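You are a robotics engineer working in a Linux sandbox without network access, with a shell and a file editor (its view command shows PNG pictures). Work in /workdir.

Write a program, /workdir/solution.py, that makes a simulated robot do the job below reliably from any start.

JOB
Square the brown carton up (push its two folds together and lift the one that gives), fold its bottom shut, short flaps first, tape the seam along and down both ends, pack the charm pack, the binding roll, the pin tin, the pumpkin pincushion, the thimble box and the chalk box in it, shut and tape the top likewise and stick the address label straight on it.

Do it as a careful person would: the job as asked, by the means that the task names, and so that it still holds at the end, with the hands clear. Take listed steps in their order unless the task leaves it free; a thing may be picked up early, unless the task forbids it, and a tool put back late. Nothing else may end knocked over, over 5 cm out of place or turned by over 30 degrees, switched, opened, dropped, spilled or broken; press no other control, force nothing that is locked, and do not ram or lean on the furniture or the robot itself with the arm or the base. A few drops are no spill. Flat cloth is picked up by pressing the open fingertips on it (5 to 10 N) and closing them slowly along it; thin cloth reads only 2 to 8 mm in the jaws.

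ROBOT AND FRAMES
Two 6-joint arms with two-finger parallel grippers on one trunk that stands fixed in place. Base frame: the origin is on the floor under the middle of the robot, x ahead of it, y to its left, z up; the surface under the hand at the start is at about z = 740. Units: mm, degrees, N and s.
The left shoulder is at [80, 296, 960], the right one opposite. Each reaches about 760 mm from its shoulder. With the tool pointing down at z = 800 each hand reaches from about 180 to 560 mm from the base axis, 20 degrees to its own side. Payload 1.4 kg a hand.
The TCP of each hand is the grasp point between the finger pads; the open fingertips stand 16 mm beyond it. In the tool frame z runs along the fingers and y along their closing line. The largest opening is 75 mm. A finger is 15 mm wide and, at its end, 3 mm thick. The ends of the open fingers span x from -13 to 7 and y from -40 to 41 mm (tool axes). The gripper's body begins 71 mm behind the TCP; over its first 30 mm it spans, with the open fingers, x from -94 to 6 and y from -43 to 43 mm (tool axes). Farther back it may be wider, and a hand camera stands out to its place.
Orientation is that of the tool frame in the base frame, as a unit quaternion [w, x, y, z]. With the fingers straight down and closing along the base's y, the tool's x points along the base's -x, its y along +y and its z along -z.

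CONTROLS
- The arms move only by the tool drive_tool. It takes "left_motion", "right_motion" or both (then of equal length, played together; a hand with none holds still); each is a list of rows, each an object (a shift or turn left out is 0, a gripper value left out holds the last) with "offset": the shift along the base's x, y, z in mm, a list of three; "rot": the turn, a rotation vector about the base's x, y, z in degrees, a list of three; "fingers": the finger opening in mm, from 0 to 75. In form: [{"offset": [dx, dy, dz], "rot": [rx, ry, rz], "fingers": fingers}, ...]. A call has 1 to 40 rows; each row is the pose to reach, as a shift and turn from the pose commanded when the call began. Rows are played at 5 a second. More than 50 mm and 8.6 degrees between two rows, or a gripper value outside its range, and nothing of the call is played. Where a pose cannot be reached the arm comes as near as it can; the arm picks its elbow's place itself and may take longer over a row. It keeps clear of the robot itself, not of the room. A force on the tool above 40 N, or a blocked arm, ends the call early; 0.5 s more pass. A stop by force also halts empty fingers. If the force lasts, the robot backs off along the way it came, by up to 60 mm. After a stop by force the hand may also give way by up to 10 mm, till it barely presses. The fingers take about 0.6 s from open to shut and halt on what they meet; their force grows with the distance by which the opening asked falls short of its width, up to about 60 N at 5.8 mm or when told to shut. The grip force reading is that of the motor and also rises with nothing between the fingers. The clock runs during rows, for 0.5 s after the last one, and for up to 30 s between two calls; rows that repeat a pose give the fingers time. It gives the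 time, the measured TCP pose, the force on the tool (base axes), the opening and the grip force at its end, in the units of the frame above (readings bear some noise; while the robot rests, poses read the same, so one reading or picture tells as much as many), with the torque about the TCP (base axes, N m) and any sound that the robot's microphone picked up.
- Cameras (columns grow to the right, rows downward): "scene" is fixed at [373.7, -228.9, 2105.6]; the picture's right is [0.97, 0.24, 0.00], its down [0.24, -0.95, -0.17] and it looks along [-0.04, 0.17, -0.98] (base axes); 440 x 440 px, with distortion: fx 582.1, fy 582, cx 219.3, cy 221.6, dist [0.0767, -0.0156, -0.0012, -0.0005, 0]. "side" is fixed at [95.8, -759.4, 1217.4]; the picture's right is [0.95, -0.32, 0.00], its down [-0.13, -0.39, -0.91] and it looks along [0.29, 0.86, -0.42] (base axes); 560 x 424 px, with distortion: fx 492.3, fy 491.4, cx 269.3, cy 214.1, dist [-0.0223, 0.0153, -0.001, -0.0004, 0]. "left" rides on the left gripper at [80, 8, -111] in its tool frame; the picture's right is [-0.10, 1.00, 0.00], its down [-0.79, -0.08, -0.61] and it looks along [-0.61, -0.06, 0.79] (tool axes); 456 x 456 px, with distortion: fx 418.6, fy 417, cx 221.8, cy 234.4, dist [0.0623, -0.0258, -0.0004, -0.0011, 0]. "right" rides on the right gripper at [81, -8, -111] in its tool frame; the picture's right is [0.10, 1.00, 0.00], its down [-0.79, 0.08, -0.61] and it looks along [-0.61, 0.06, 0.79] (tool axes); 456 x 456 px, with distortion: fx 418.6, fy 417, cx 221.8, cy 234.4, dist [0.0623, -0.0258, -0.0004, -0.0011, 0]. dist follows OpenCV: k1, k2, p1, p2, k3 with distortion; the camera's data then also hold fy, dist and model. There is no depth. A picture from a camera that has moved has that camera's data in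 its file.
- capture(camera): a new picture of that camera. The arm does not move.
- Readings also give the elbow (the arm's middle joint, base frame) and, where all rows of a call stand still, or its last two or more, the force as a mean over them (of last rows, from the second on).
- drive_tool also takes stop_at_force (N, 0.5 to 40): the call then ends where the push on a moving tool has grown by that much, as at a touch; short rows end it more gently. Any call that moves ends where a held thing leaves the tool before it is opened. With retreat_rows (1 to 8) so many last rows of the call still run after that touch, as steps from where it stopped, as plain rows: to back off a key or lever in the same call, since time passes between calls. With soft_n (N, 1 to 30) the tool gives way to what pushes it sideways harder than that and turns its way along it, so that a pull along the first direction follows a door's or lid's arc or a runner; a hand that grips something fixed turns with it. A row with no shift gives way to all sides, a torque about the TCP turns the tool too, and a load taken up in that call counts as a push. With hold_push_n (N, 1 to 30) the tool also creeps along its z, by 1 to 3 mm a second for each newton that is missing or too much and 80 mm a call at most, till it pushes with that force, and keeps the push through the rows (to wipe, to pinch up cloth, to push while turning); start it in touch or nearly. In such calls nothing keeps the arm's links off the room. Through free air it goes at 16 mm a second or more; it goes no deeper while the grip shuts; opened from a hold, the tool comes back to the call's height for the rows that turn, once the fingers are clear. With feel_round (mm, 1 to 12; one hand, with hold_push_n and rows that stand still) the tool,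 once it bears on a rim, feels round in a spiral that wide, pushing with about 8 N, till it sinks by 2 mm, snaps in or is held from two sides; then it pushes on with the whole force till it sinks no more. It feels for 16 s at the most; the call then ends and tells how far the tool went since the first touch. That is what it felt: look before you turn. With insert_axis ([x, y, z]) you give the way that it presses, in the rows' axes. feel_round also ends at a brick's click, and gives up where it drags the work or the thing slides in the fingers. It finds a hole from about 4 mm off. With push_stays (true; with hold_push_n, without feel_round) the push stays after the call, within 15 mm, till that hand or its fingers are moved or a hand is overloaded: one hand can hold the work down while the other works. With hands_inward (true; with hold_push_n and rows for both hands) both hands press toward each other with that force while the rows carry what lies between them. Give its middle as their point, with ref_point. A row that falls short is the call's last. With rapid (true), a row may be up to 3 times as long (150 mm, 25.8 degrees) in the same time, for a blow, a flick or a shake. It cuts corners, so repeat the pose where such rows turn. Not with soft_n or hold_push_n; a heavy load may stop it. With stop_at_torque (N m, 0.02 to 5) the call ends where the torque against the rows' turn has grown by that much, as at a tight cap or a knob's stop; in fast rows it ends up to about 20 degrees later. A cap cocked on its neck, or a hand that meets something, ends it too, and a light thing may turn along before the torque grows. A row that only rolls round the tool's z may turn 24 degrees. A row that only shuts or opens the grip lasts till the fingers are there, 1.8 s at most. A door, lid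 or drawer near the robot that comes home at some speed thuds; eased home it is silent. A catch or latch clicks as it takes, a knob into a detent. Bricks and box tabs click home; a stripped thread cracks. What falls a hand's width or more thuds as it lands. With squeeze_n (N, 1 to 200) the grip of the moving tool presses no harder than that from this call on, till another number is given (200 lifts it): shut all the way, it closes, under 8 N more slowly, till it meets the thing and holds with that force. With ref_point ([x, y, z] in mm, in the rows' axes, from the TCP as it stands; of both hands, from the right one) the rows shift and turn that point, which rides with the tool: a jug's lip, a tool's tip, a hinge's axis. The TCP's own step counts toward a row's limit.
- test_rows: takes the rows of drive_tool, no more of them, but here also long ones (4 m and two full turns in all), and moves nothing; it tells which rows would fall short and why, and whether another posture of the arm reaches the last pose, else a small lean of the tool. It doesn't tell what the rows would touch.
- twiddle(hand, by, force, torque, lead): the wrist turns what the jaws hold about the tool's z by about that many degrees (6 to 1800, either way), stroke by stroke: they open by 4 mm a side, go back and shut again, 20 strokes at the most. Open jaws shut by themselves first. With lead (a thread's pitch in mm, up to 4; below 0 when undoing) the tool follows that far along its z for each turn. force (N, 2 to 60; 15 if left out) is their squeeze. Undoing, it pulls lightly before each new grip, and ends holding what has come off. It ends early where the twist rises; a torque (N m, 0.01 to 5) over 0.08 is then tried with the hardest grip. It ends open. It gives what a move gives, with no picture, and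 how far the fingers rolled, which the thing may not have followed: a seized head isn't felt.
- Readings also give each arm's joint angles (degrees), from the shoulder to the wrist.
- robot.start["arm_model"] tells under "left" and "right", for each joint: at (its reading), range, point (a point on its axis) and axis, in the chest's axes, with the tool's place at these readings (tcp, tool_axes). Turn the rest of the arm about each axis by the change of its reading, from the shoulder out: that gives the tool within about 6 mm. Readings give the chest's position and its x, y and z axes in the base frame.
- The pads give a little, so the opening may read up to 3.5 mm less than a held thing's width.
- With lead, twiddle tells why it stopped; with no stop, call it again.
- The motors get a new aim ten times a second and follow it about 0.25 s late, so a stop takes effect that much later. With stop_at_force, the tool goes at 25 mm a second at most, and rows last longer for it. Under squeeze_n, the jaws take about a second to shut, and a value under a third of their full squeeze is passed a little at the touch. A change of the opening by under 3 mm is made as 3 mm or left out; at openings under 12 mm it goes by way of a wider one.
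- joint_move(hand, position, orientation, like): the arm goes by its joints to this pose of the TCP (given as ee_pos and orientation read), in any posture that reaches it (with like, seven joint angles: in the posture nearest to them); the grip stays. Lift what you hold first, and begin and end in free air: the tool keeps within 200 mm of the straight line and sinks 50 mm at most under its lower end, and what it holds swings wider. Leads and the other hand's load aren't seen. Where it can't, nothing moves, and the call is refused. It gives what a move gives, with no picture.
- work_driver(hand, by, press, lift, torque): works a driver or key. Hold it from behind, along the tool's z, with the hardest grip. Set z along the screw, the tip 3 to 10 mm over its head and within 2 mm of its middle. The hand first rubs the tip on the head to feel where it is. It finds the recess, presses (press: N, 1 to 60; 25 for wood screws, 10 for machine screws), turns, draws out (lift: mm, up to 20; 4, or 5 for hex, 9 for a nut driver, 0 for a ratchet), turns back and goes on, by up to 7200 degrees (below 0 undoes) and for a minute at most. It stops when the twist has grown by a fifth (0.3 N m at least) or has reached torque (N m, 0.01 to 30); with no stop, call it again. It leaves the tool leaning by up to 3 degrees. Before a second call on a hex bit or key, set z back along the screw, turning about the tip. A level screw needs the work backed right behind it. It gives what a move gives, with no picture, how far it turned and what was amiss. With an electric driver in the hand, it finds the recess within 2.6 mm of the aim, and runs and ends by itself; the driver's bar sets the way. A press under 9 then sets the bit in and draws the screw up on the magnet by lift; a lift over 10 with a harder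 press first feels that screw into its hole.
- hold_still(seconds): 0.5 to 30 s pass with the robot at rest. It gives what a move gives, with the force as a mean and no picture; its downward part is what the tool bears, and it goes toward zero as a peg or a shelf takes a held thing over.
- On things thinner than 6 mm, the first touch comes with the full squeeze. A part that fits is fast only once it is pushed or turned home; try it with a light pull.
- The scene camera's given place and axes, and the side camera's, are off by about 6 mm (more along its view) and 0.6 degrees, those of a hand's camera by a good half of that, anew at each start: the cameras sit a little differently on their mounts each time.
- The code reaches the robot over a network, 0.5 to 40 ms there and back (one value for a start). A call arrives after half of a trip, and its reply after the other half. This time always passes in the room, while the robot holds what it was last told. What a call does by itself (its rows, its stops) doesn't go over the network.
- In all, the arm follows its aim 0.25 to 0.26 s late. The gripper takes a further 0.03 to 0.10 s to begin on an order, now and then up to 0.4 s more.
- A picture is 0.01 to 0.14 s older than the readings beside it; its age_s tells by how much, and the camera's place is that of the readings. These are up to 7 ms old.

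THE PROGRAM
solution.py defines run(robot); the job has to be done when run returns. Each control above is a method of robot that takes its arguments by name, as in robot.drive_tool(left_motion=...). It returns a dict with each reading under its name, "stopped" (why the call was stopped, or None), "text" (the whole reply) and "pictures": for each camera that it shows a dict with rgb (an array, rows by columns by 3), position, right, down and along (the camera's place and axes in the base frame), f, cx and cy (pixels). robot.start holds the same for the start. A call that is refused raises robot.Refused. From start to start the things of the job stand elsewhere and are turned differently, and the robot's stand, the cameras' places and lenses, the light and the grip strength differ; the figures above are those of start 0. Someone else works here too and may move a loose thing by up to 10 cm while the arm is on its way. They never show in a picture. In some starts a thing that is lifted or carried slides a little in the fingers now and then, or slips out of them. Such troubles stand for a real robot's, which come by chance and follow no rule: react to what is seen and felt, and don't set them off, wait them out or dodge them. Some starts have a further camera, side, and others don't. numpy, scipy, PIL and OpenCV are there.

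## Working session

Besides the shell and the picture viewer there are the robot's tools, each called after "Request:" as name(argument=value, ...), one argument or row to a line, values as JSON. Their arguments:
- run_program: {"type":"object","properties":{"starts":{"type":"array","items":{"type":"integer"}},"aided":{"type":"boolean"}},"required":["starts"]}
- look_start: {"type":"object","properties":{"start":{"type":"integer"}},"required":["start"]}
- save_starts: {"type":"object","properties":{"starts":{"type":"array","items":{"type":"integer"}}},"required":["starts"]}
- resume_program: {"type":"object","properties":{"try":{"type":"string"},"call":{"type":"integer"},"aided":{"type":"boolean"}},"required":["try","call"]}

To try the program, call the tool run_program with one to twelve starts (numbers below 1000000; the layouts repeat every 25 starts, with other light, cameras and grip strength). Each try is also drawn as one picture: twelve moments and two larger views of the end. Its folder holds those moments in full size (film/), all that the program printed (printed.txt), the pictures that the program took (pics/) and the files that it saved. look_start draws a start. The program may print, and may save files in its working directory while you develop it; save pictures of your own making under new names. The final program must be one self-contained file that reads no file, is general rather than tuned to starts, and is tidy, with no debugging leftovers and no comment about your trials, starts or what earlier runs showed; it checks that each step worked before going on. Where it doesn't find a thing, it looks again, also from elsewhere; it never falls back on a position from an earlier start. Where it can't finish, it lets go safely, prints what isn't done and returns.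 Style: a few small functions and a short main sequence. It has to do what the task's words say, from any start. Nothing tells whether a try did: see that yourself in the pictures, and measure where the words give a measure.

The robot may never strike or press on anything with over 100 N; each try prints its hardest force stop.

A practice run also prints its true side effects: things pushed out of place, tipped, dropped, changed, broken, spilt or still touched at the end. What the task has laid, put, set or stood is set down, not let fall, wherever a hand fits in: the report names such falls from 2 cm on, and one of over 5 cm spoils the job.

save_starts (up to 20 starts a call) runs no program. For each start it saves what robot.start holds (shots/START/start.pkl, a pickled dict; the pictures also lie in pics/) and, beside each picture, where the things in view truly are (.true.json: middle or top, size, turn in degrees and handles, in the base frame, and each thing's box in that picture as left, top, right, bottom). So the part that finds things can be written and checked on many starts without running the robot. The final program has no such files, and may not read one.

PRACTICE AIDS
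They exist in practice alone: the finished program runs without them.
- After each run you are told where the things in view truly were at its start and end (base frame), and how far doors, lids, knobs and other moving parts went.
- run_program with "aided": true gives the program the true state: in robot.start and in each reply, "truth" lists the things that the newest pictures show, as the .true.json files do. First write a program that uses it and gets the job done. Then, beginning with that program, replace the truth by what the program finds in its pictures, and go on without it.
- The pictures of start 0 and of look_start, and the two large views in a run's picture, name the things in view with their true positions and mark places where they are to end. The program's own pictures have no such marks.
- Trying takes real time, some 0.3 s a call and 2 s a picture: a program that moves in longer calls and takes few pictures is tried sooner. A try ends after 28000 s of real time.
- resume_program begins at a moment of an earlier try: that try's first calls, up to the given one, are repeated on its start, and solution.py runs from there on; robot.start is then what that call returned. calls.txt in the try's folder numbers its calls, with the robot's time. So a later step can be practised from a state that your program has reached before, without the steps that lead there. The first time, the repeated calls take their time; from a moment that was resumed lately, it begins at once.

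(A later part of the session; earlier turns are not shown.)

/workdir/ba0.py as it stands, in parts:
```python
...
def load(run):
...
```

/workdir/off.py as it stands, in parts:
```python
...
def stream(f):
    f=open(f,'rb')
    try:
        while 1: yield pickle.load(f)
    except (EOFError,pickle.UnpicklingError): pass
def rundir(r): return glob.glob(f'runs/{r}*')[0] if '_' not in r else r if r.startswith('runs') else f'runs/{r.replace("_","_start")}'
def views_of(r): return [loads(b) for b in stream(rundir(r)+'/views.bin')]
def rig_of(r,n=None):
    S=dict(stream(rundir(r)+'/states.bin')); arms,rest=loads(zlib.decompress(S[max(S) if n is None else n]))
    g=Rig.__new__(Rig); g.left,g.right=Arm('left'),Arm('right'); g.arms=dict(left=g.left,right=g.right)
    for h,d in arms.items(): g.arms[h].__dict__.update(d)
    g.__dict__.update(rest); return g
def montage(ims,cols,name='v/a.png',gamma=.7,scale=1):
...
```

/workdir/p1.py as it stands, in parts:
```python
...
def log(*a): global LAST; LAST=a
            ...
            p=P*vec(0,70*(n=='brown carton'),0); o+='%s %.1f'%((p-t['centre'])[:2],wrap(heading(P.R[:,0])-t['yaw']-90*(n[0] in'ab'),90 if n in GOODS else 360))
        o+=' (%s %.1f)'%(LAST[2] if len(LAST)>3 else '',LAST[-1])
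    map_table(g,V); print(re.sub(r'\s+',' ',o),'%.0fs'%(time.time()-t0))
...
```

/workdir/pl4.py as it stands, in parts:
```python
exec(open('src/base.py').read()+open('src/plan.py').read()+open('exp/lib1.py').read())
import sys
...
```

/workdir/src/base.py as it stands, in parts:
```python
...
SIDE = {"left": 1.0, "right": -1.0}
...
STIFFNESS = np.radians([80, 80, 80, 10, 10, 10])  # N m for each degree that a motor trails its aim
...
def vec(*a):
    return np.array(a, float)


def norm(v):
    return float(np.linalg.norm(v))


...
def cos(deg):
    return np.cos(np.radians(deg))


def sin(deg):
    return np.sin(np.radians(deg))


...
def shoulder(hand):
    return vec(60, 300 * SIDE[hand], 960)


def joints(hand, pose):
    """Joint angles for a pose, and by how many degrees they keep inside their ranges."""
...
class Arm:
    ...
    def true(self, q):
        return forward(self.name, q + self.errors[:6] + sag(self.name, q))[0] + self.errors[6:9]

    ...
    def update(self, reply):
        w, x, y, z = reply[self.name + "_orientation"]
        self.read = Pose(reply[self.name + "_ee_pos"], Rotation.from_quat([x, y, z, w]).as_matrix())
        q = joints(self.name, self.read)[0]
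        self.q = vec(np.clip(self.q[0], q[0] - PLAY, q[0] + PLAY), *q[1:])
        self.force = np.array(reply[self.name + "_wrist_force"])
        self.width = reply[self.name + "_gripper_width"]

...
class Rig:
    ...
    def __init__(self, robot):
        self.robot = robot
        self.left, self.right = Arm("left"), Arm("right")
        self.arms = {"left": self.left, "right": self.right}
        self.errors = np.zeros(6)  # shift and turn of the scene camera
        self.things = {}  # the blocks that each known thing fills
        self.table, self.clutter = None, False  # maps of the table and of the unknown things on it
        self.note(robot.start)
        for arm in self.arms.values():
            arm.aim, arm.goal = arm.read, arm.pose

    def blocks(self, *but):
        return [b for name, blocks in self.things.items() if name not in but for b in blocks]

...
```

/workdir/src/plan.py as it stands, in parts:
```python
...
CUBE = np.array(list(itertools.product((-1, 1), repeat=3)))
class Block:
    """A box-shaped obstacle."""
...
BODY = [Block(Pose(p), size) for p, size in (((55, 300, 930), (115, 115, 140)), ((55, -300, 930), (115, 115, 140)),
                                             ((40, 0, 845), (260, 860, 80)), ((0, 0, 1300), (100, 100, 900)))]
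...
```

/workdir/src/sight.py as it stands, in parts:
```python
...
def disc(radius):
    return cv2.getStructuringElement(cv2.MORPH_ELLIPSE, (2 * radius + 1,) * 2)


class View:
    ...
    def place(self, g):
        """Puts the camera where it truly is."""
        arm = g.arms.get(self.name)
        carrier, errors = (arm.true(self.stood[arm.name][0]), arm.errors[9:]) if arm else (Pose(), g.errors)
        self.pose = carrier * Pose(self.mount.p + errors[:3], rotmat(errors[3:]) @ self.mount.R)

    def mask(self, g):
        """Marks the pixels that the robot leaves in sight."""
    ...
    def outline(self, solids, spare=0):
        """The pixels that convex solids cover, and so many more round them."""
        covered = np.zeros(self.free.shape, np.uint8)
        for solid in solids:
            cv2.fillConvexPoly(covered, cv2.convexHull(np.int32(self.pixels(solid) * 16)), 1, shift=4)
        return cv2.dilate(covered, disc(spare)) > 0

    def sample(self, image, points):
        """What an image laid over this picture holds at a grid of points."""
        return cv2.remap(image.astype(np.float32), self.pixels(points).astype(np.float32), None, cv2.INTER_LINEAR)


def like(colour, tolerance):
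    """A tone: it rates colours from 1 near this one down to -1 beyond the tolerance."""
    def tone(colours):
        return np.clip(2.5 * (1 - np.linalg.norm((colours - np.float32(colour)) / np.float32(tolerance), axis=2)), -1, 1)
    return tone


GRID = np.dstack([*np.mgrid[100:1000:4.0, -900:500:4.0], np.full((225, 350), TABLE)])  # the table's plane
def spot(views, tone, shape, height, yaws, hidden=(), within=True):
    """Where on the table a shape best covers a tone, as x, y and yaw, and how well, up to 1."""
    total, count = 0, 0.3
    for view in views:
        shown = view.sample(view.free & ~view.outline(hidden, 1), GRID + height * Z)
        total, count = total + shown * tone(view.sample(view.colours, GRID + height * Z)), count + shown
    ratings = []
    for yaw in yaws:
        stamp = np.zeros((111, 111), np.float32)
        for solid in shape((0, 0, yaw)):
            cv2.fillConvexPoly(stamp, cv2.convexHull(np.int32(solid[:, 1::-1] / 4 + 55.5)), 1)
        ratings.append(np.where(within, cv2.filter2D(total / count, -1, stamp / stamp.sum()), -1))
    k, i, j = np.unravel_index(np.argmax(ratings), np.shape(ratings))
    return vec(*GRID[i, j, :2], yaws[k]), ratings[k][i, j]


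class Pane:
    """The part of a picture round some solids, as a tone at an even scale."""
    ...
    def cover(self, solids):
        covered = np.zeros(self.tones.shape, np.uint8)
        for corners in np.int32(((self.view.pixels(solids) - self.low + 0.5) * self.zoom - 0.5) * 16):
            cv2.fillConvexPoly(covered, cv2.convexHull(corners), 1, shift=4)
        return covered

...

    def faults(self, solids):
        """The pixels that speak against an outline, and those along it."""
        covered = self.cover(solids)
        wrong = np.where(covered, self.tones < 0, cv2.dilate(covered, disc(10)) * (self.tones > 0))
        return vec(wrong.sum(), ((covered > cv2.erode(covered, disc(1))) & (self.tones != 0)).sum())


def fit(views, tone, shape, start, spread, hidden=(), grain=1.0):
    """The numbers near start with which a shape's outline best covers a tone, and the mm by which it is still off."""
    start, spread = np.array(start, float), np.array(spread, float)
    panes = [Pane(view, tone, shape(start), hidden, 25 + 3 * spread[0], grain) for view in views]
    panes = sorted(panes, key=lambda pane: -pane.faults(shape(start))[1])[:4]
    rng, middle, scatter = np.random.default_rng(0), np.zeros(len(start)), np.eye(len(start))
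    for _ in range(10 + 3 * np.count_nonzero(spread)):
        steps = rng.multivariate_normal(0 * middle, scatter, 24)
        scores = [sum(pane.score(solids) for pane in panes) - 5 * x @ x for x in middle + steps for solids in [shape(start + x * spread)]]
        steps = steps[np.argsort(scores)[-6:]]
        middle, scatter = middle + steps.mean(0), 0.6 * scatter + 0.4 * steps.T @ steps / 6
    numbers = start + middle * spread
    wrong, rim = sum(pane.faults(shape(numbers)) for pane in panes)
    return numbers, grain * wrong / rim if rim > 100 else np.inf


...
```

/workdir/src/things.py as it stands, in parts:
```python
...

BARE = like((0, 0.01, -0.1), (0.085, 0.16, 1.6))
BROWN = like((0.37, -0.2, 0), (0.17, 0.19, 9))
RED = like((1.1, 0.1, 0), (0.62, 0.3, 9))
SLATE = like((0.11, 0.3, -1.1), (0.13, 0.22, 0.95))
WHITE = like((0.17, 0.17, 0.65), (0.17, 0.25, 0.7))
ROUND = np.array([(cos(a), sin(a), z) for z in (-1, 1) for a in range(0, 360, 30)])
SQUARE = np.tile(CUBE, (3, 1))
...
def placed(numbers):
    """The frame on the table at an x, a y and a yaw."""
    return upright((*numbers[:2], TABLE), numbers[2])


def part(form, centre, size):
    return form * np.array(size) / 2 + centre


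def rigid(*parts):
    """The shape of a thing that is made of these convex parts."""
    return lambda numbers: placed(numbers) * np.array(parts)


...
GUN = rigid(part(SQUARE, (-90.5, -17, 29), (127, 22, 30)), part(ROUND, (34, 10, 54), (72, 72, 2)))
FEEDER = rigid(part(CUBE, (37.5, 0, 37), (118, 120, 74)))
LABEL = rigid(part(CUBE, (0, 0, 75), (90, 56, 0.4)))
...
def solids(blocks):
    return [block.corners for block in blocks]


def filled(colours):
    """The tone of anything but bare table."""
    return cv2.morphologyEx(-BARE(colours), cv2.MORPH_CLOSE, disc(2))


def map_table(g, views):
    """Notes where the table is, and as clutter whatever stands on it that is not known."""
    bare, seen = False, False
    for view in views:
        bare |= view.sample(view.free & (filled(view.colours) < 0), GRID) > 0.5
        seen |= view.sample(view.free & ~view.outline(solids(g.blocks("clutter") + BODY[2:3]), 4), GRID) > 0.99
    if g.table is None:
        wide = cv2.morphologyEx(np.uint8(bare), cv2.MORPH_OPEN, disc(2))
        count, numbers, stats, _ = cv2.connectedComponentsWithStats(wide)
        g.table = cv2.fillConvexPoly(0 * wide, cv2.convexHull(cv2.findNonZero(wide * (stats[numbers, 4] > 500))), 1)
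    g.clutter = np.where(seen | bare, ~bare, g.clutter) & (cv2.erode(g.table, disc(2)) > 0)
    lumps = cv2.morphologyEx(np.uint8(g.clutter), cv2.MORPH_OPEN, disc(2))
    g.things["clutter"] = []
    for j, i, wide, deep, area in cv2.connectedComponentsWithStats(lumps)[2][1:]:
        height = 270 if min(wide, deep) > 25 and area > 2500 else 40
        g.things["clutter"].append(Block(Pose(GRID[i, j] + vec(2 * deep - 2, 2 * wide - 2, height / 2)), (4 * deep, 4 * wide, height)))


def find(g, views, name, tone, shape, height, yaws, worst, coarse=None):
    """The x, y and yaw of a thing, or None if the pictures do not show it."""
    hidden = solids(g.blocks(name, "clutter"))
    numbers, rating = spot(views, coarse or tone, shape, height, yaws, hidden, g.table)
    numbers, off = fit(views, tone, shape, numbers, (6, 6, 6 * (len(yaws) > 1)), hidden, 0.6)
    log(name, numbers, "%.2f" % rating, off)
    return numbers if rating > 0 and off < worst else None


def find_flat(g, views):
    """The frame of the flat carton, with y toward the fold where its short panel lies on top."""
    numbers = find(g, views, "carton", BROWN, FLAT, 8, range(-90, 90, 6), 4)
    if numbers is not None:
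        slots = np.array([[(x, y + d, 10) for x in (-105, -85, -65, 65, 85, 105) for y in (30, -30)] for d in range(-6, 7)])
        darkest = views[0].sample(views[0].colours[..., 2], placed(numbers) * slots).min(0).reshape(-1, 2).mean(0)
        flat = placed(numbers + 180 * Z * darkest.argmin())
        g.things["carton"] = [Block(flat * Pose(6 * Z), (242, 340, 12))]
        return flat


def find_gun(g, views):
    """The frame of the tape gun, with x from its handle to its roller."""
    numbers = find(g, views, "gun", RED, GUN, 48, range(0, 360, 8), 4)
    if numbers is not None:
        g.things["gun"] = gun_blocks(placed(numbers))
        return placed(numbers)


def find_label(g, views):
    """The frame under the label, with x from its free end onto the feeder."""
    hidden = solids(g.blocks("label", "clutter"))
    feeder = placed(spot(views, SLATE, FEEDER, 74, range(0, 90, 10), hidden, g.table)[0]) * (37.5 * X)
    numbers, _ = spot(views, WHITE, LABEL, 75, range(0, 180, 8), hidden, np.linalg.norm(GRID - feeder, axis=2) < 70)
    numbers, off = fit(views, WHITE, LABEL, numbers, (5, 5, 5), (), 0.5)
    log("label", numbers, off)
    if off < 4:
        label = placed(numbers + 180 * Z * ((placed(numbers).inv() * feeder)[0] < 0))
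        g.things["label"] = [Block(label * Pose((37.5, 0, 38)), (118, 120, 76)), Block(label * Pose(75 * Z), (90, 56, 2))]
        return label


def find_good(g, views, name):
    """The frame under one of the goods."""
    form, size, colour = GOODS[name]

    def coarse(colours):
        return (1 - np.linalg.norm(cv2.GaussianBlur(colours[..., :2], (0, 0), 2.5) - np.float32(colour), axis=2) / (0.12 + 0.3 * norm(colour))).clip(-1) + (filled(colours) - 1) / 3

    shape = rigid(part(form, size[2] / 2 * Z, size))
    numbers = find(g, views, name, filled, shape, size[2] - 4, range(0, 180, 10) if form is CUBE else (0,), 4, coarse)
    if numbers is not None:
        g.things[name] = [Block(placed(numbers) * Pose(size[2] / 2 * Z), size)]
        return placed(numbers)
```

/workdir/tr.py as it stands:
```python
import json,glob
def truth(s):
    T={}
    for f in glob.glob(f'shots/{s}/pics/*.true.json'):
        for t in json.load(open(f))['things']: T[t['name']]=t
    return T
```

View /workdir/v/a.png

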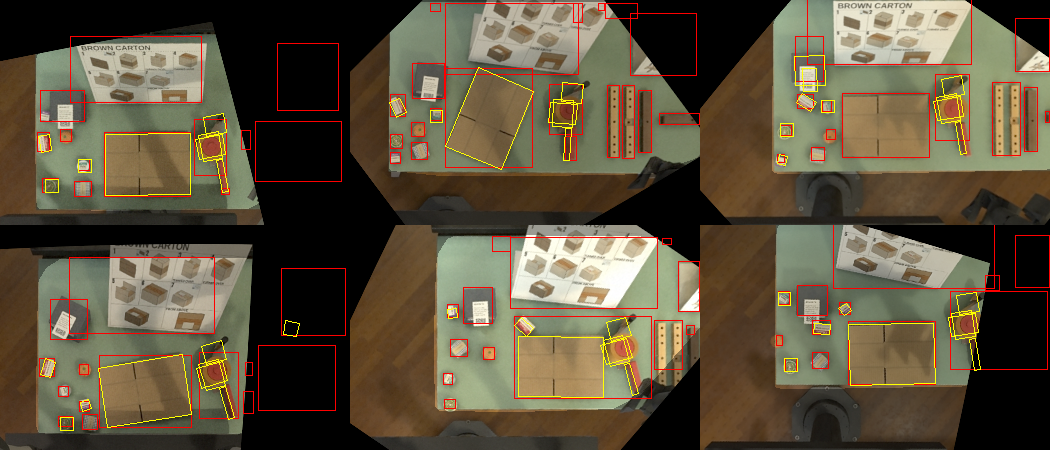

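```bash
cd /workdir; python3 - <<'E'
import re
s=open('src/sight.py').read()
s=s.replace('''        ratings.append(np.where(within, cv2.filter2D(total / count, -1, stamp / stamp.sum()), -1))''','''        ring = cv2.dilate(stamp, disc(4)) - cv2.dilate(stamp, disc(1))
        ratings.append(np.where(within, cv2.filter2D(total / count, -1, stamp / stamp.sum() - ring / ring.sum()) / 2, -1))''')
s=s.replace('''Where on the table a shape best covers a tone, as x, y and yaw, and how well, up to 1.''','''Where on the table a shape stands out best in a tone, as x, y and yaw, and how well, up to 1.''')
a=s.index('    def faults'); b=s.index('def fit(')
s=s[:a]+'''    def sides(self, solids):
        """The sum and the count of the tones seen just inside an outline, and of those just outside it."""
        covered = self.cover(solids)
        bands = [self.tones[band] for band in (covered > cv2.erode(covered, disc(5)), covered < cv2.dilate(covered, disc(5)))]
        return np.array([(band.sum(), np.count_nonzero(band)) for band in bands])


'''+s[b:]
s=s.replace('''and the mm by which it is still off."""''','''and its contrast there, up to 1."""''')
s=s.replace('''-pane.faults(shape(start))[1])[:4]''','''-pane.sides(shape(start))[1, 1] / max(pane.zoom, 1))[:4]''')
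s=s.replace('''    wrong, rim = sum(pane.faults(shape(numbers)) for pane in panes)
    return numbers, grain * wrong / rim if rim > 100 else np.inf''','''    sums, counts = sum(pane.sides(shape(numbers)) for pane in panes).T
    return numbers, sums / (counts + 50) @ (0.5, -0.5)''')
open('src/sight.py','w').write(s)

s=open('src/things.py').read()
a=s.index('def map_table'); b=s.index('def find_flat')
s=s[:a]+'''def map_table(g, views):
    """Notes where the table is, and as clutter whatever else stands on it; what is wide is taken for a leaning board."""
    bare, seen = False, False
    for view in views:
        bare |= view.sample(view.free & (filled(view.colours) < 0), GRID) > 0.5
        seen |= view.sample(view.free & ~view.outline(solids(g.blocks("clutter") + BODY[2:3]), 4), GRID) > 0.99
    wide = cv2.morphologyEx(np.uint8(bare), cv2.MORPH_OPEN, disc(2))
    _, numbers, stats, _ = cv2.connectedComponentsWithStats(wide)
    g.table = cv2.fillConvexPoly(0 * wide, cv2.convexHull(cv2.findNonZero(wide * (stats[numbers, 4] > 500))), 1)
    lumps = cv2.morphologyEx((seen & ~bare) * cv2.erode(g.table, disc(2)), cv2.MORPH_OPEN, disc(2))
    boards = cv2.morphologyEx(lumps, cv2.MORPH_OPEN, np.ones((20, 70)))
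    heights = np.where(boards, np.minimum(np.cumsum(boards, 0) // 8 + 1, 5) * 56, 40 * lumps)
    g.things["clutter"] = []
    for height in np.unique(heights)[1:]:
        for contour in cv2.findContours(np.uint8(heights == height), cv2.RETR_EXTERNAL, cv2.CHAIN_APPROX_SIMPLE)[0]:
            centre, size, yaw = cv2.minAreaRect(np.float32(GRID[contour[..., 1], contour[..., 0], :2]))
            if min(size) > 12:
                g.things["clutter"].append(Block(placed((*centre, yaw)) + height / 2 * Z, (*size, height)))


def find(g, views, name, tone, shape, height, yaws, coarse=None, within=True):
    """The x, y and yaw of a thing, or None if the pictures do not show it."""
    hidden = solids(g.blocks(name, "clutter"))
    numbers, rating = spot(views, coarse or tone, shape, height, yaws, hidden, g.table & REACH & within)
    numbers, contrast = fit(views, tone, shape, numbers, (6, 6, 6 * (len(yaws) > 1)), hidden, 0.6)
    log(name, numbers, "%.2f %.2f" % (rating, contrast))
    return numbers if rating > 0.2 and contrast > 0.15 else None


'''+s[b:]
s=s.replace("range(-90, 90, 6), 4)","range(-90, 90, 6))").replace("range(0, 360, 8), 4)","range(0, 360, 8))").replace("(0,), 4, coarse)","(0,), coarse)")
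a=s.index('    hidden = solids(g.blocks("label"'); b=s.index('        label = placed(numbers + 180')
s=s[:a]+'''    hidden = solids(g.blocks("label", "clutter"))
    feeder = placed(spot(views, SLATE, FEEDER, 74, range(0, 90, 10), hidden, g.table & REACH)[0]).p
    numbers = find(g, views, "label", WHITE, LABEL, 75, range(0, 180, 8), within=np.linalg.norm(GRID - feeder, axis=2) < 70)
    if numbers is not None:
'''+s[b:]
s=s.replace("FEEDER = rigid(part(CUBE, (37.5, 0, 37)","FEEDER = rigid(part(CUBE, (0, 0, 37)")
s=s.replace('''ROUND = np''','''REACH = np.any([np.linalg.norm((GRID - shoulder(hand))[..., :2], axis=2) < 800 for hand in SIDE], axis=0)
ROUND = np''',1)
open('src/things.py','w').write(s)
s=open('src/base.py').read()
s=s.replace("self.table, self.clutter = None, False  # maps of the table and of the unknown things on it","self.table = None  # a map of the table")
open('src/base.py','w').write(s)
s=open('p1.py').read()
s=s.replace("""' (%s %.1f)'%(LAST[2] if len(LAST)>3 else '',LAST[-1])""","""' (%s)'%LAST[2]""")
open('p1.py','w').write(s)
E
python3 p1.py 057_{0,1,3,7,15,22}; cat pl4.py; python3 -c "
from tr import *
for n,t in truth(0).items():
    if 'flap' not in n and 'wall' not in n: print({k:v for k,v in t.items() if k!='box'})"
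```

```text
057_0 carto [-8.4 1.8] 0.5 (0.88 0.43) gun [-3.2 2.6] 0.1 (0.62 0.36) label [-7.8 5. ] 0.2 (0.89 0.66) pincu [-9.7 3.4] -29.0 (0.74 0.26) box NONE (0.51 0.06) box [-90.3 -70.6] -14.4 (0.46 0.29) roll [-10.2 6.3] 7.0 (0.44 0.38) pack [-11.2 1.8] 2.9 (0.52 0.40) tin [-8.4 3.3] 0.0 (0.40 0.52) 8s
057_1 carto [-5.7 -7.1] -0.9 (0.90 0.21) gun [-6.1 -8.8] -0.5 (0.68 0.50) label [-8.5 -8.7] -0.3 (0.74 0.39) pincu [-6.6 -9.4] 0.0 (0.64 0.19) box NONE (0.53 0.11) box NONE (0.49 0.14) roll [-5.3 -8. ] 8.0 (0.41 0.28) pack [-5.4 -5. ] -1.4 (0.44 0.43) tin [-7.2 -7.8] -5.0 (0.39 0.30) 8s
057_3 carto [-3.2 4.4] 0.3 (0.88 0.44) gun [-0.2 0.3] 0.3 (0.57 0.33) label [-1.6 1.6] -0.5 (0.84 0.56) pincu [-3.8 1.3] -7.0 (0.72 0.20) box [-3.5 1.6] -0.3 (0.54 0.63) box [-5.5 2.3] -1.2 (0.48 0.30) roll [-2.9 1.6] -35.0 (0.48 0.44) pack [-3.6 2.6] 0.7 (0.53 0.30) tin [-2.9 2.5] -20.0 (0.39 0.49) 8s
057_7 carto [-5.2 -5.1] 0.5 (0.84 0.37) gun [-3.2 -7. ] -0.5 (0.57 0.29) label [-180.9 -562.3] 114.1 (0.23 0.22) pincu [-3.8 -4.2] 19.0 (0.80 0.24) box NONE (0.55 0.04) box [-4.2 -3.7] 3.2 (0.50 0.32) roll [-3.5 -5.6] -35.0 (0.47 0.35) pack [-5.4 -4.4] -0.5 (0.35 0.35) tin [-3.6 -2.8] -19.0 (0.34 0.39) 8s
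057_15 carto [-7.5 -0.8] -0.4 (0.87 0.48) gun [-5. 2.3] 1.5 (0.50 0.30) label [-9.2 2.2] 0.2 (0.85 0.66) pincu NONE (0.73 0.12) box [-8.7 0.5] 1.4 (0.46 0.46) box [-9.4 0.8] 0.8 (0.49 0.63) roll [-8.2 -1.8] -31.0 (0.49 0.28) pack [-8.4 -0.6] 0.5 (0.52 0.63) tin [-7.5 -0.4] 24.0 (0.43 0.57) 8s
057_22 carto [-9.3 -5.7] 0.4 (0.81 0.52) gun [-7. -7.1] 2.8 (0.60 0.34) label [ 4.7 -592.8] 96.3 (0.24 0.24) pincu [-11.1 -7.3] -29.0 (0.40 0.22) box [-136.7 1.2] -22.6 (0.44 0.28) box [-10.2 -4.7] 0.1 (0.50 0.58) roll [-7.7 -4.9] -45.0 (0.55 0.54) pack [-26. 111.4] 40.2 (0.34 0.21) tin NONE (0.35 0.05) 8s
exec(open('src/base.py').read()+open('src/plan.py').read()+open('exp/lib1.py').read())
import sys
np.set_printoptions(precision=2,suppress=True)
L,Rr=Arm('left'),Arm('right')
B=[(u,-17,0,18) for u in(-140,-110)]+[(34+38*cos(a),10+38*sin(a),0,30) for a in range(0,360,60)]+[(100,-30,0,30),(135,-42,0,28)]
def gun(rim,s,z,th,G):
    return gun_at(rim,s,z,th)*REV.inv()*G
def rate(c,h,beta,top):
    rim=upright((*c,top),h-90); G=Pose((-52,-17,0),axes(vec(sin(beta),0,-cos(beta)),X))
    Rr.held=np.array([[*(G.inv()*vec(*b[:3])),b[3]] for b in B])
    P=[gun(rim,*a,G) for a in((-113,-42,0),(-95,14,0),(10,14,0),(90,14,-30),(113,-20,-55),(113,-50,-55),(116,-60,-35))]
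    m=min(Rr.margin(p) for p in P)
    if m<0: return '%3d        '%m
    O=[arm_balls(Rr,p,22) for p in P[2:]]; O=(np.vstack([o[0] for o in O]),np.concatenate([o[1] for o in O]))
    bl=carton_blocks(rim,90,90)
    opts=[tip(rim*vec(55,s,3),R) for s in(70,) for R in attitudes('left',rim.p,tilts=(22,34,46,58,68),turns=range(-90,31,15),rolls=range(-100,101,25))]
    o,r=best(opts,lambda p:[room(L,p,0,[],bl,O)])
    return '%3d %3d %3d'%(m,r,wrap(heading(o.R[:,2])-h-180))
H=range(100,161,10)
print(' '*22,'|'.join('%11d'%h for h in H))
for c in((340,-100),(400,-170),(490,-150),(490,-250)):
  for beta in(0,25):
    for top in(912,847): print('%12s %2d %d'%(c,beta,top),'|'.join(rate(c,h,beta,top) for h in H),flush=True)
{'name': 'brown carton', 'centre': [348.0, -25.0, 742.0], 'size': [200.0, 101.0, 4.0], 'yaw': -90.0, 'tilt': 0, 'foot_top_z': [740.0, 743.0]}
{'name': 'charm pack', 'centre': [253.0, 155.0, 752.0], 'size': [55.0, 55.0, 24.0], 'yaw': -90.0, 'tilt': 0, 'foot_top_z': [740.0, 764.0]}
{'name': 'brown carton inside', 'top': [303.0, -25.0, 813.0], 'size': [188.0, 128.0], 'yaw': -90.0}
{'name': 'binding roll', 'centre': [266.0, 282.0, 759.0], 'size': [52.0, 51.0, 38.0], 'yaw': 173.0, 'tilt': 0, 'foot_top_z': [740.0, 778.0]}
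{'name': 'pin tin', 'centre': [343.0, 155.0, 750.0], 'size': [50.0, 48.0, 21.0], 'yaw': -90.0, 'tilt': 0, 'foot_top_z': [740.0, 761.0]}
{'name': 'pumpkin pincushion', 'centre': [458.0, 222.0, 756.0], 'size': [51.0, 50.0, 32.0], 'yaw': -61.0, 'tilt': 0, 'foot_top_z': [740.0, 772.0]}
{'name': 'thimble box', 'centre': [541.0, 300.0, 756.0], 'size': [36.0, 36.0, 32.0], 'yaw': -100.0, 'tilt': 0, 'foot_top_z': [740.0, 772.0]}
{'name': 'chalk box', 'centre': [433.0, 312.0, 750.0], 'size': [66.0, 42.0, 20.0], 'yaw': -172.0, 'tilt': 0, 'foot_top_z': [740.0, 760.0]}
{'name': 'address label', 'centre': [531.0, 205.0, 815.0], 'size': [56.0, 90.0, 0.0], 'yaw': -90.0, 'tilt': 0, 'foot_top_z': [814.0, 816.0]}
```

View /workdir/v/a.png

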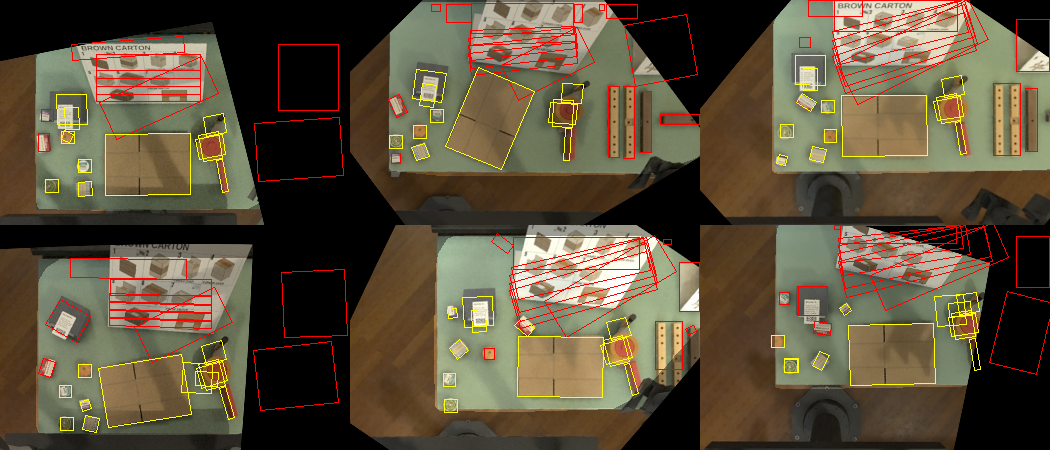

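```bash
cd /workdir; cat >> off.py <<'E'
def pane_pics(views,tone,solids,hidden=(),size=200,n=4):
    P=sorted([Pane(v,tone,solids,hidden,30,.6) for v in views],key=lambda p:-p.sides(solids)[1,1]/max(p.zoom,1))[:n]; o=[]
    for p in P:
        h,w=p.tones.shape; H=p.low+np.round(vec(w,h)/p.zoom).astype(int)
        a=cv2.resize(p.view.rgb[p.low[1]:H[1],p.low[0]:H[0]],(w,h)); b=np.dstack([np.uint8(127+100*p.tones)]*3); f=size/max(h,w)
        c=cv2.resize(p.cover(solids),None,fx=f,fy=f); e=c>cv2.erode(c,disc(1))
        for i in(a,b): i=cv2.resize(i,None,fx=f,fy=f,interpolation=cv2.INTER_AREA); i[e]=(255,255,0) ; o.append(i)
    return o
E
cat > p2.py <<'E'
exec(open('/workdir/off.py').read())
ims=[]; _fit=fit
def fit(views,tone,shape,start,spread,hidden=(),grain=1.):
    n,c=_fit(views,tone,shape,start,spread,hidden,grain)
    if SHOW: ims.extend(pane_pics(views,tone,shape(n),hidden,150))
    return n,c
for a in sys.argv[1:]:
    r,w=a.split(':'); g=rig_of(r); V=views_of(r)[:17]; g.things={}
    for v in V: v.place(g); v.mask(g)
    map_table(g,V)
    for n,f in [('carton',find_flat),('gun',find_gun),('label',find_label)]+[(n,functools.partial(find_good,name=n)) for n in GOODS]:
        SHOW=any(k in n for k in w.split(',')); f(g,V)
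montage(ims,8)
E
python3 p2.py 057_1:carton,pump,chalk 057_0:chalk,thimble 057_22:charm
```

```text
(no output)
```

View /workdir/v/a.png

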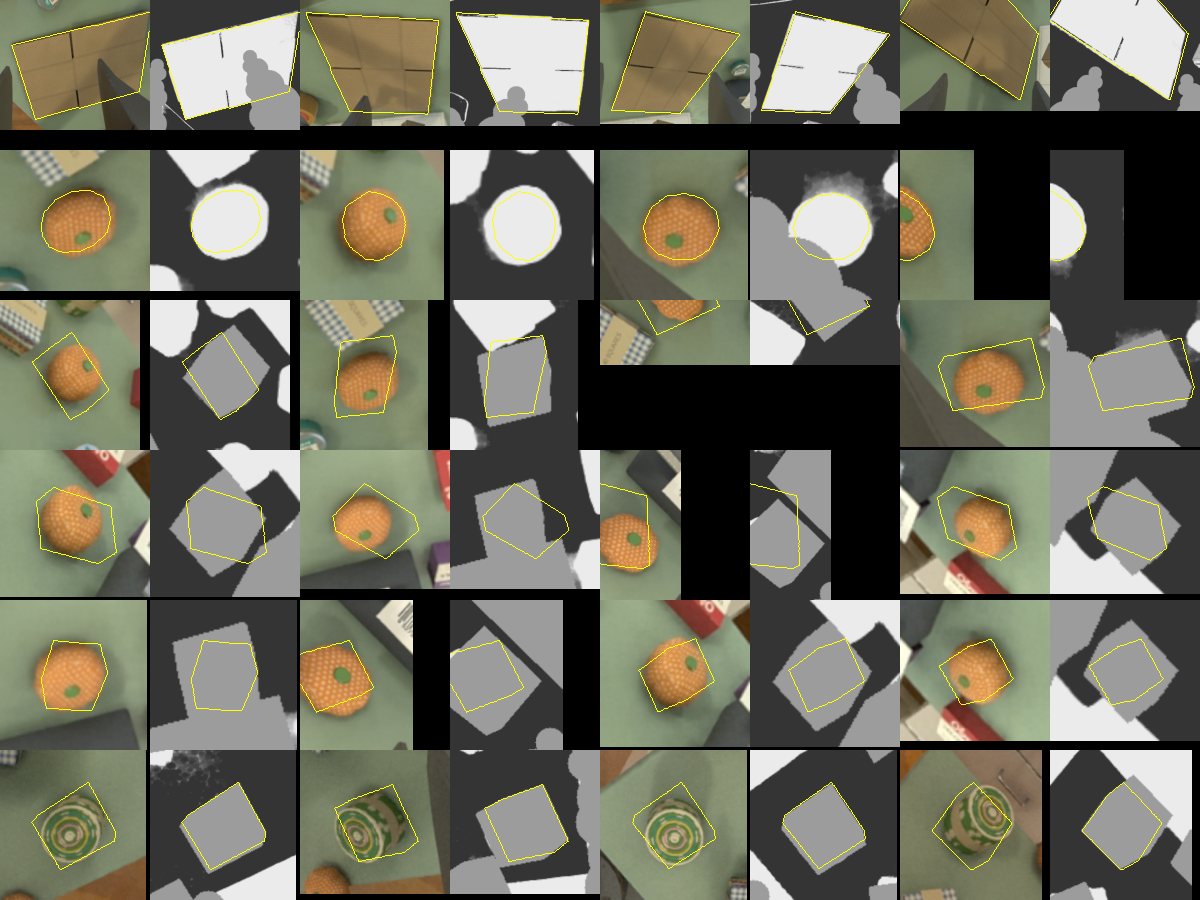

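```bash
cd /workdir; python3 - <<'E'
s=open('src/sight.py').read()
s=s.replace("total, count = 0, 0.3","total, count = -0.3, 0.3")
open('src/sight.py','w').write(s)
s=open('src/things.py').read()
s=s.replace("BARE = like((0, 0.01, -0.1), (0.085, 0.16, 1.6))\n","")
s=s.replace('''    """The tone of anything but bare table."""
    return cv2.morphologyEx(-BARE(colours), cv2.MORPH_CLOSE, disc(2))''','''    """The tone of anything but bare table, with each edge halfway up its blur."""
    apart = np.linalg.norm((colours - np.float32((0, 0.01, -0.1))) / np.float32((0.085, 0.16, 1.6)), axis=2)
    tones = np.clip(2.5 * (apart / np.maximum(1, 0.42 * cv2.dilate(apart, disc(3))) - 1), -1, 1)
    return cv2.morphologyEx(tones, cv2.MORPH_CLOSE, disc(2))''')
s=s.replace('''    boards = cv2.morphologyEx(lumps, cv2.MORPH_OPEN, np.ones((20, 70)))
    heights = np.where(boards, np.minimum(np.cumsum(boards, 0) // 8 + 1, 5) * 56, 40 * lumps)
''','''    _, numbers, stats, _ = cv2.connectedComponentsWithStats(lumps)
    boards = lumps * (stats[numbers, 2] > 60)
    heights = np.where(boards, np.minimum(np.cumsum(boards, 0) // 8 + 1, 5) * 56, 40 * lumps)
''')
s=s.replace('''            centre, size, yaw = cv2.minAreaRect(np.float32(GRID[contour[..., 1], contour[..., 0], :2]))
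            if min(size) > 12:
                g.things["clutter"].append(Block(placed((*centre, yaw)) + height / 2 * Z, (*size, height)))
''','''            centre, size, yaw = cv2.minAreaRect(np.float32(GRID[contour[..., 1], contour[..., 0], :2]))
            g.things["clutter"].append(Block(placed((*centre, yaw)) + height / 2 * Z, (*size, height)))
''').replace('''        for contour in cv2.findContours(np.uint8(heights == height), cv2''','''        level = cv2.morphologyEx(np.uint8(heights == height), cv2.MORPH_OPEN, disc(2))
        for contour in cv2.findContours(level, cv2''')
open('src/things.py','w').write(s)
E
python3 p1.py 057_{0,1,3,7,15,22}
python3 - <<'E'
exec(open('/workdir/off.py').read())
np.set_printoptions(precision=2)
for r in (0,1,3,7,15,22):
    D=[]
    for n,b in dict(stream(rundir('057_%d'%r)+'/states.bin')).items():
        g=rig_of('057_%d'%r,n)
        D+=[STIFFNESS*(joints(h,a.aim)[0]-joints(h,a.read)[0]) for h,a in g.arms.items()]
    print(r,np.min(D,0),np.max(D,0))
E
```

```text
057_0 carto [-8.4 1.8] 0.5 (0.89 0.43) gun [-3.2 2.6] 0.1 (0.63 0.36) label [-7.8 5. ] 0.2 (0.90 0.66) pincu [-8. 4.3] -29.0 (0.77 0.35) box [-188.7 -152.7] -9.5 (0.42 0.19) box [-8.5 6.1] 3.8 (0.44 0.49) roll [-10. 6.6] 7.0 (0.44 0.32) pack NONE (0.28 0.00) tin [-8.6 3.2] 0.0 (0.39 0.43) 8s
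057_1 carto [-5.7 -7.1] -0.9 (0.90 0.21) gun [-6.1 -8.8] -0.5 (0.68 0.50) label [-8.5 -8.7] -0.3 (0.73 0.39) pincu [-5.6 -7.7] 0.0 (0.64 0.39) box [-187.6 -99.4] -14.4 (0.41 0.23) box NONE (0.34 0.13) roll [-5.6 -7.4] 8.0 (0.42 0.30) pack NONE (0.26 0.04) tin [-6.5 -7.7] -5.0 (0.37 0.33) 7s
057_3 carto [-3.2 4.4] 0.3 (0.88 0.44) gun [-0.2 0.3] 0.3 (0.57 0.33) label [-1.6 1.6] -0.5 (0.84 0.56) pincu [-2.1 4.1] -7.0 (0.79 0.22) box [-3.1 0.8] -0.2 (0.52 0.68) box [-6. 1.9] 1.4 (0.51 0.26) roll [-2.8 1.7] -35.0 (0.47 0.43) pack [-3.1 2.6] 1.4 (0.54 0.24) tin [-2.1 2.6] -20.0 (0.38 0.39) 7s
057_7 carto [-5.2 -5.1] 0.5 (0.85 0.37) gun [-3.2 -7. ] -0.5 (0.57 0.29) label NONE (0.36 0.09) pincu [-2.9 -4.5] 19.0 (0.82 0.38) box [-2. -1.7] 0.5 (0.40 0.30) box [-3.8 -3.4] -2.0 (0.51 0.39) roll [-3.3 -5.9] -35.0 (0.47 0.37) pack [-5.4 -4.7] 0.1 (0.39 0.34) tin [-3.8 -2.5] -19.0 (0.33 0.33) 7s
057_15 carto [-7.5 -0.8] -0.4 (0.87 0.48) gun [-5. 2.3] 1.5 (0.52 0.30) label [-9.2 2.2] 0.2 (0.85 0.66) pincu [-7. -0.3] 29.0 (0.75 0.28) box [-7.4 0.3] -0.9 (0.48 0.61) box [-9.1 0.4] 0.3 (0.50 0.66) roll [-8.5 -1.7] -31.0 (0.49 0.24) pack [-8.3 -0.6] 0.9 (0.53 0.61) tin [-7.5 -0.3] 24.0 (0.43 0.47) 8s
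057_22 carto [-9.3 -5.7] 0.4 (0.81 0.52) gun [-7. -7.1] 2.8 (0.60 0.34) label [-9.6 -4.1] -0.0 (0.82 0.72) pincu [-9.8 -5.9] -29.0 (0.41 0.28) box [-135.9 1.8] -23.6 (0.45 0.23) box [-9.4 -5.1] -0.2 (0.52 0.65) roll [-7.7 -4.8] -45.0 (0.52 0.50) pack [127.3 -10.3] 38.6 (0.31 0.32) tin [-10.6 -4.7] 30.0 (0.37 0.41) 8s
0 [-0.08  0.59 -0.98  0.07 -0.01 -0.03] [-0.06  0.63 -0.61  0.1   0.03  0.01]
1 [-0.04  0.71 -1.02  0.05 -0.04 -0.  ] [ 0.04  0.89 -0.96  0.09  0.    0.05]
3 [-0.2   0.15 -0.14 -0.01 -0.02 -0.03] [-0.17  0.21  0.35 -0.   -0.02  0.02]
7 [-0.19 -0.39 -0.61  0.02 -0.   -0.02] [-0.01  0.55  0.32  0.05  0.    0.05]
15 [ 0.06 -0.18 -0.74 -0.05 -0.    0.03] [0.28 0.75 0.61 0.04 0.   0.04]
22 [-0.31  0.42 -0.72  0.05 -0.03  0.01] [-0.19  0.59 -0.63  0.07 -0.02  0.01]
```

View /workdir/v/a.png

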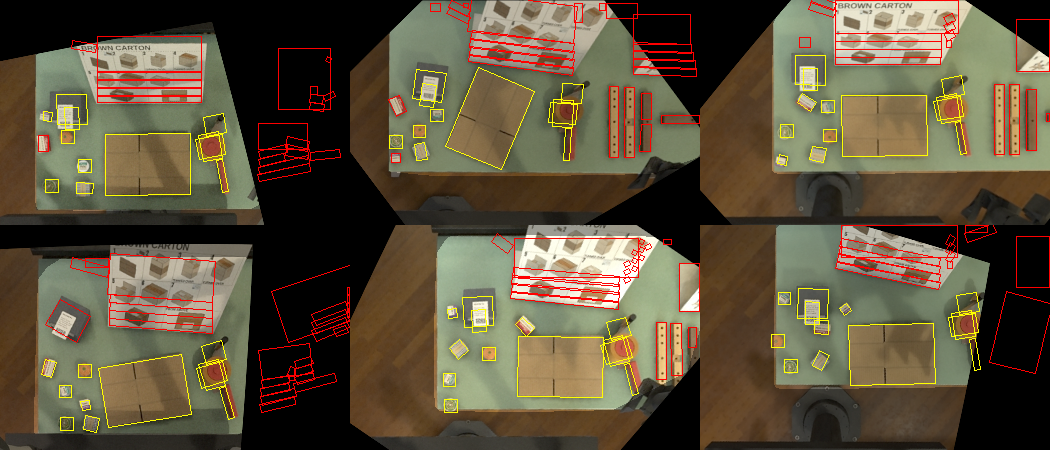

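```bash
cd /workdir; cat > p3.py <<'E'
exec(open('/workdir/off.py').read())
import json
rows={n:[] for n in list(GOODS)+['address label']}
for s in range(0,25):
    best_={}
    for f in glob.glob(f'shots/{s}/pics/*.true.json'):
        im=cv2.imread(f.replace('.true.json','.png'))[:,:,::-1]
        for t in json.load(open(f))['things']:
            if t['name'] in rows and 'box' in t:
                l,u,r,b=[max(0,int(x)) for x in t['box']]; c=im[u:b,l:r]
                if c.size>best_.get(t['name'],np.zeros(0)).size: best_[t['name']]=c
    for n in rows: rows[n].append(cv2.resize(best_[n],(56,56),interpolation=cv2.INTER_AREA) if n in best_ else np.zeros((56,56,3),'uint8'))
montage([i for n in rows for i in rows[n]],25)
E
python3 p3.py
```

```text
(no output)
```

View /workdir/v/a.png

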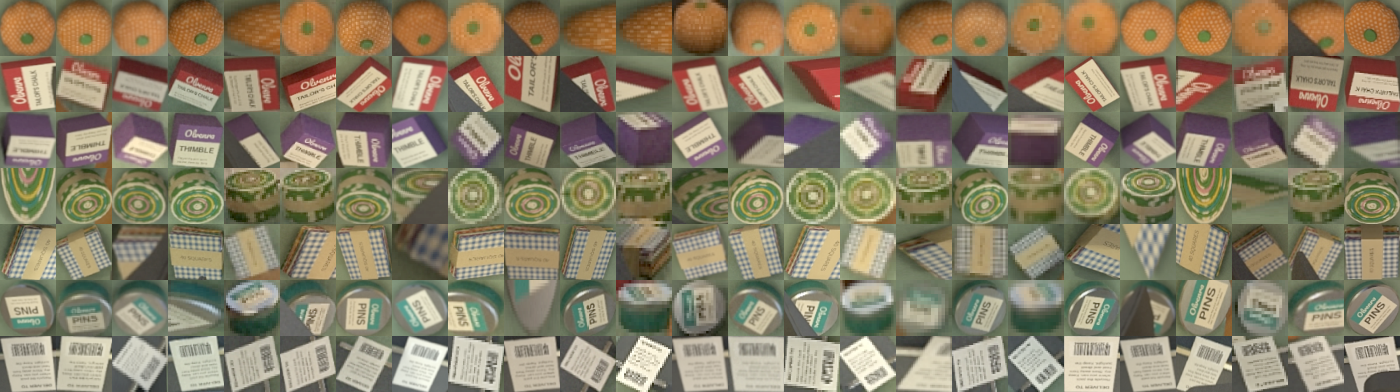

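```bash
cd /workdir; cat > p4.py <<'E'
exec(open('/workdir/off.py').read())
from tr import truth
from scipy.cluster.vq import kmeans2
np.set_printoptions(precision=2)
D={n:[] for n in list(GOODS)+['address label']}
for r,off in zip((0,1,3,7,15,22),((-8,4),(-6,-8),(-3,2),(-4,-4),(-8,0),(-9,-5))):
    g=rig_of('057_%d'%r); V=views_of('057_%d'%r)[:17]; T=truth(r)
    for v in V: T.update(v.truth); v.place(g); v.mask(g)
    for n in D:
        c=np.array(T[n]['centre'][:2])+off; lab=n[0]=='a'
        if lab: c+=25*vec(cos(T[n]['yaw']+90),sin(T[n]['yaw']+90))
        m=np.linalg.norm(GRID[...,:2]-c,axis=2)<(50 if lab else 26); G=GRID+(75 if lab else 16)*Z
        D[n].append(np.vstack([v.sample(v.colours,G)[m&(v.sample(v.free,G)>.99)] for v in V]))
W=vec(1,1,.15); rng=np.random.default_rng(0)
A=np.vstack([d[rng.integers(0,len(d),600)] for n in D for d in D[n]])
C,_=kmeans2(A*W,14,minit='++',seed=1,iter=50); C=C[np.argsort(C[:,0])]
print((C/W).T)
for n in D:
    H=np.array([np.bincount(cdist(d*W,C).argmin(1),minlength=len(C))/len(d) for d in D[n]]); print(n[:6],np.round(100*H.mean(0)).astype(int),np.sqrt(H*H.mean(0)).sum(1),[len(d)//130 for d in D[n]])
pickle.dump(D,open('v/cols.pkl','wb'))
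E
python3 p4.py
```

```text
[[-0.36 -0.11  0.02  0.08  0.12  0.19  0.26  0.35  0.48  0.52  0.63  0.7   0.85  1.27]
 [ 0.06 -0.62  0.04 -0.34  0.23  0.13 -0.12  0.41  0.11  0.68 -0.38 -0.54  0.1   0.16]
 [-0.12 -0.4  -0.07 -0.2  -0.23  0.4   0.01 -0.4   0.05 -0.95 -0.14 -0.19 -0.46 -1.11]]
pumpki [ 0  2  0  2  0  0  3  0  0  0 48 45  0  0] [1.   0.99 1.   1.   0.97 0.98] [8, 8, 11, 9, 11, 9]
chalk  [ 0  0  1  0  0 53  1  0 19  0  0  0  9 17] [0.99 0.98 0.99 0.99 1.   1.  ] [4, 2, 10, 4, 10, 10]
thimbl [ 0  0  8  0  8 37  0 15  1 30  0  0  0  0] [0.96 0.98 0.99 0.99 0.99 0.97] [5, 2, 7, 3, 9, 11]
bindin [ 2 15  7 38  0  2 33  0  1  0  0  0  0  0] [0.97 0.99 0.99 0.99 1.   1.  ] [1, 3, 10, 1, 4, 9]
charm  [ 0  0  0  0 29 22 48  1  0  0  0  0  0  0] [1.   1.   1.   0.99 1.   1.  ] [1, 5, 9, 2, 11, 10]
pin ti [12  0 23  0 16 49  0  0  0  0  0  0  0  0] [1.   0.99 1.   0.99 1.   0.97] [7, 10, 9, 3, 8, 6]
addres [ 0  0  0  0 51 49  0  0  0  0  0  0  0  0] [1. 1. 1. 1. 1. 1.] [28, 16, 27, 16, 38, 28]
```

```bash
cd /workdir; python3 - <<'E'
import pickle,numpy as np
from scipy.spatial.distance import cdist
D=pickle.load(open('v/cols.pkl','rb'))
P=dict(table=(0,0.02,-.1),teal=(-.36,.06,-.1),green=(0,-.45,-.3),grey=(.12,.23,-.1),white=(.19,.13,.5),tan=(.28,-.14,0),purple=(.46,.58,-.8),pink=(.5,.11,0),orange=(.66,-.46,-.2),red=(1.15,.14,-.9),slate=(.11,.3,-1.1))
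W=np.array((1,1,.15)); C=np.array(list(P.values()))*W
Hs={n:np.array([np.bincount(cdist(d*W,C).argmin(1),minlength=len(C))/len(d) for d in D[n]]) for n in D}
for n,H in Hs.items():
    print(n,{k:int(round(100*v)) for k,v in zip(P,H.mean(0)) if v>.025},np.sqrt(H*H.mean(0)).sum(1).min().round(2),[float(np.sqrt(K*H.mean(0)).sum(1).max().round(2)) for m,K in Hs.items() if m!=n])
E
```

```text
pumpkin pincushion {'green': 4, 'tan': 4, 'orange': 91} 0.99 [0.13, 0.14, 0.29, 0.2, 0.12, 0.05]
chalk box {'white': 53, 'pink': 23, 'red': 22} 0.99 [0.09, 0.63, 0.36, 0.47, 0.66, 0.55]
thimble box {'table': 8, 'grey': 11, 'white': 37, 'purple': 39, 'slate': 3} 0.96 [0.09, 0.59, 0.32, 0.55, 0.76, 0.68]
binding roll {'table': 12, 'green': 43, 'white': 3, 'tan': 39} 0.96 [0.33, 0.33, 0.3, 0.56, 0.38, 0.2]
charm pack {'grey': 30, 'white': 20, 'tan': 47} 0.99 [0.21, 0.46, 0.59, 0.55, 0.66, 0.79]
pin tin {'table': 21, 'teal': 12, 'grey': 19, 'white': 48} 0.96 [0.11, 0.64, 0.76, 0.47, 0.61, 0.8]
address label {'grey': 51, 'white': 46} 0.99 [0.04, 0.58, 0.83, 0.22, 0.77, 0.87]
```

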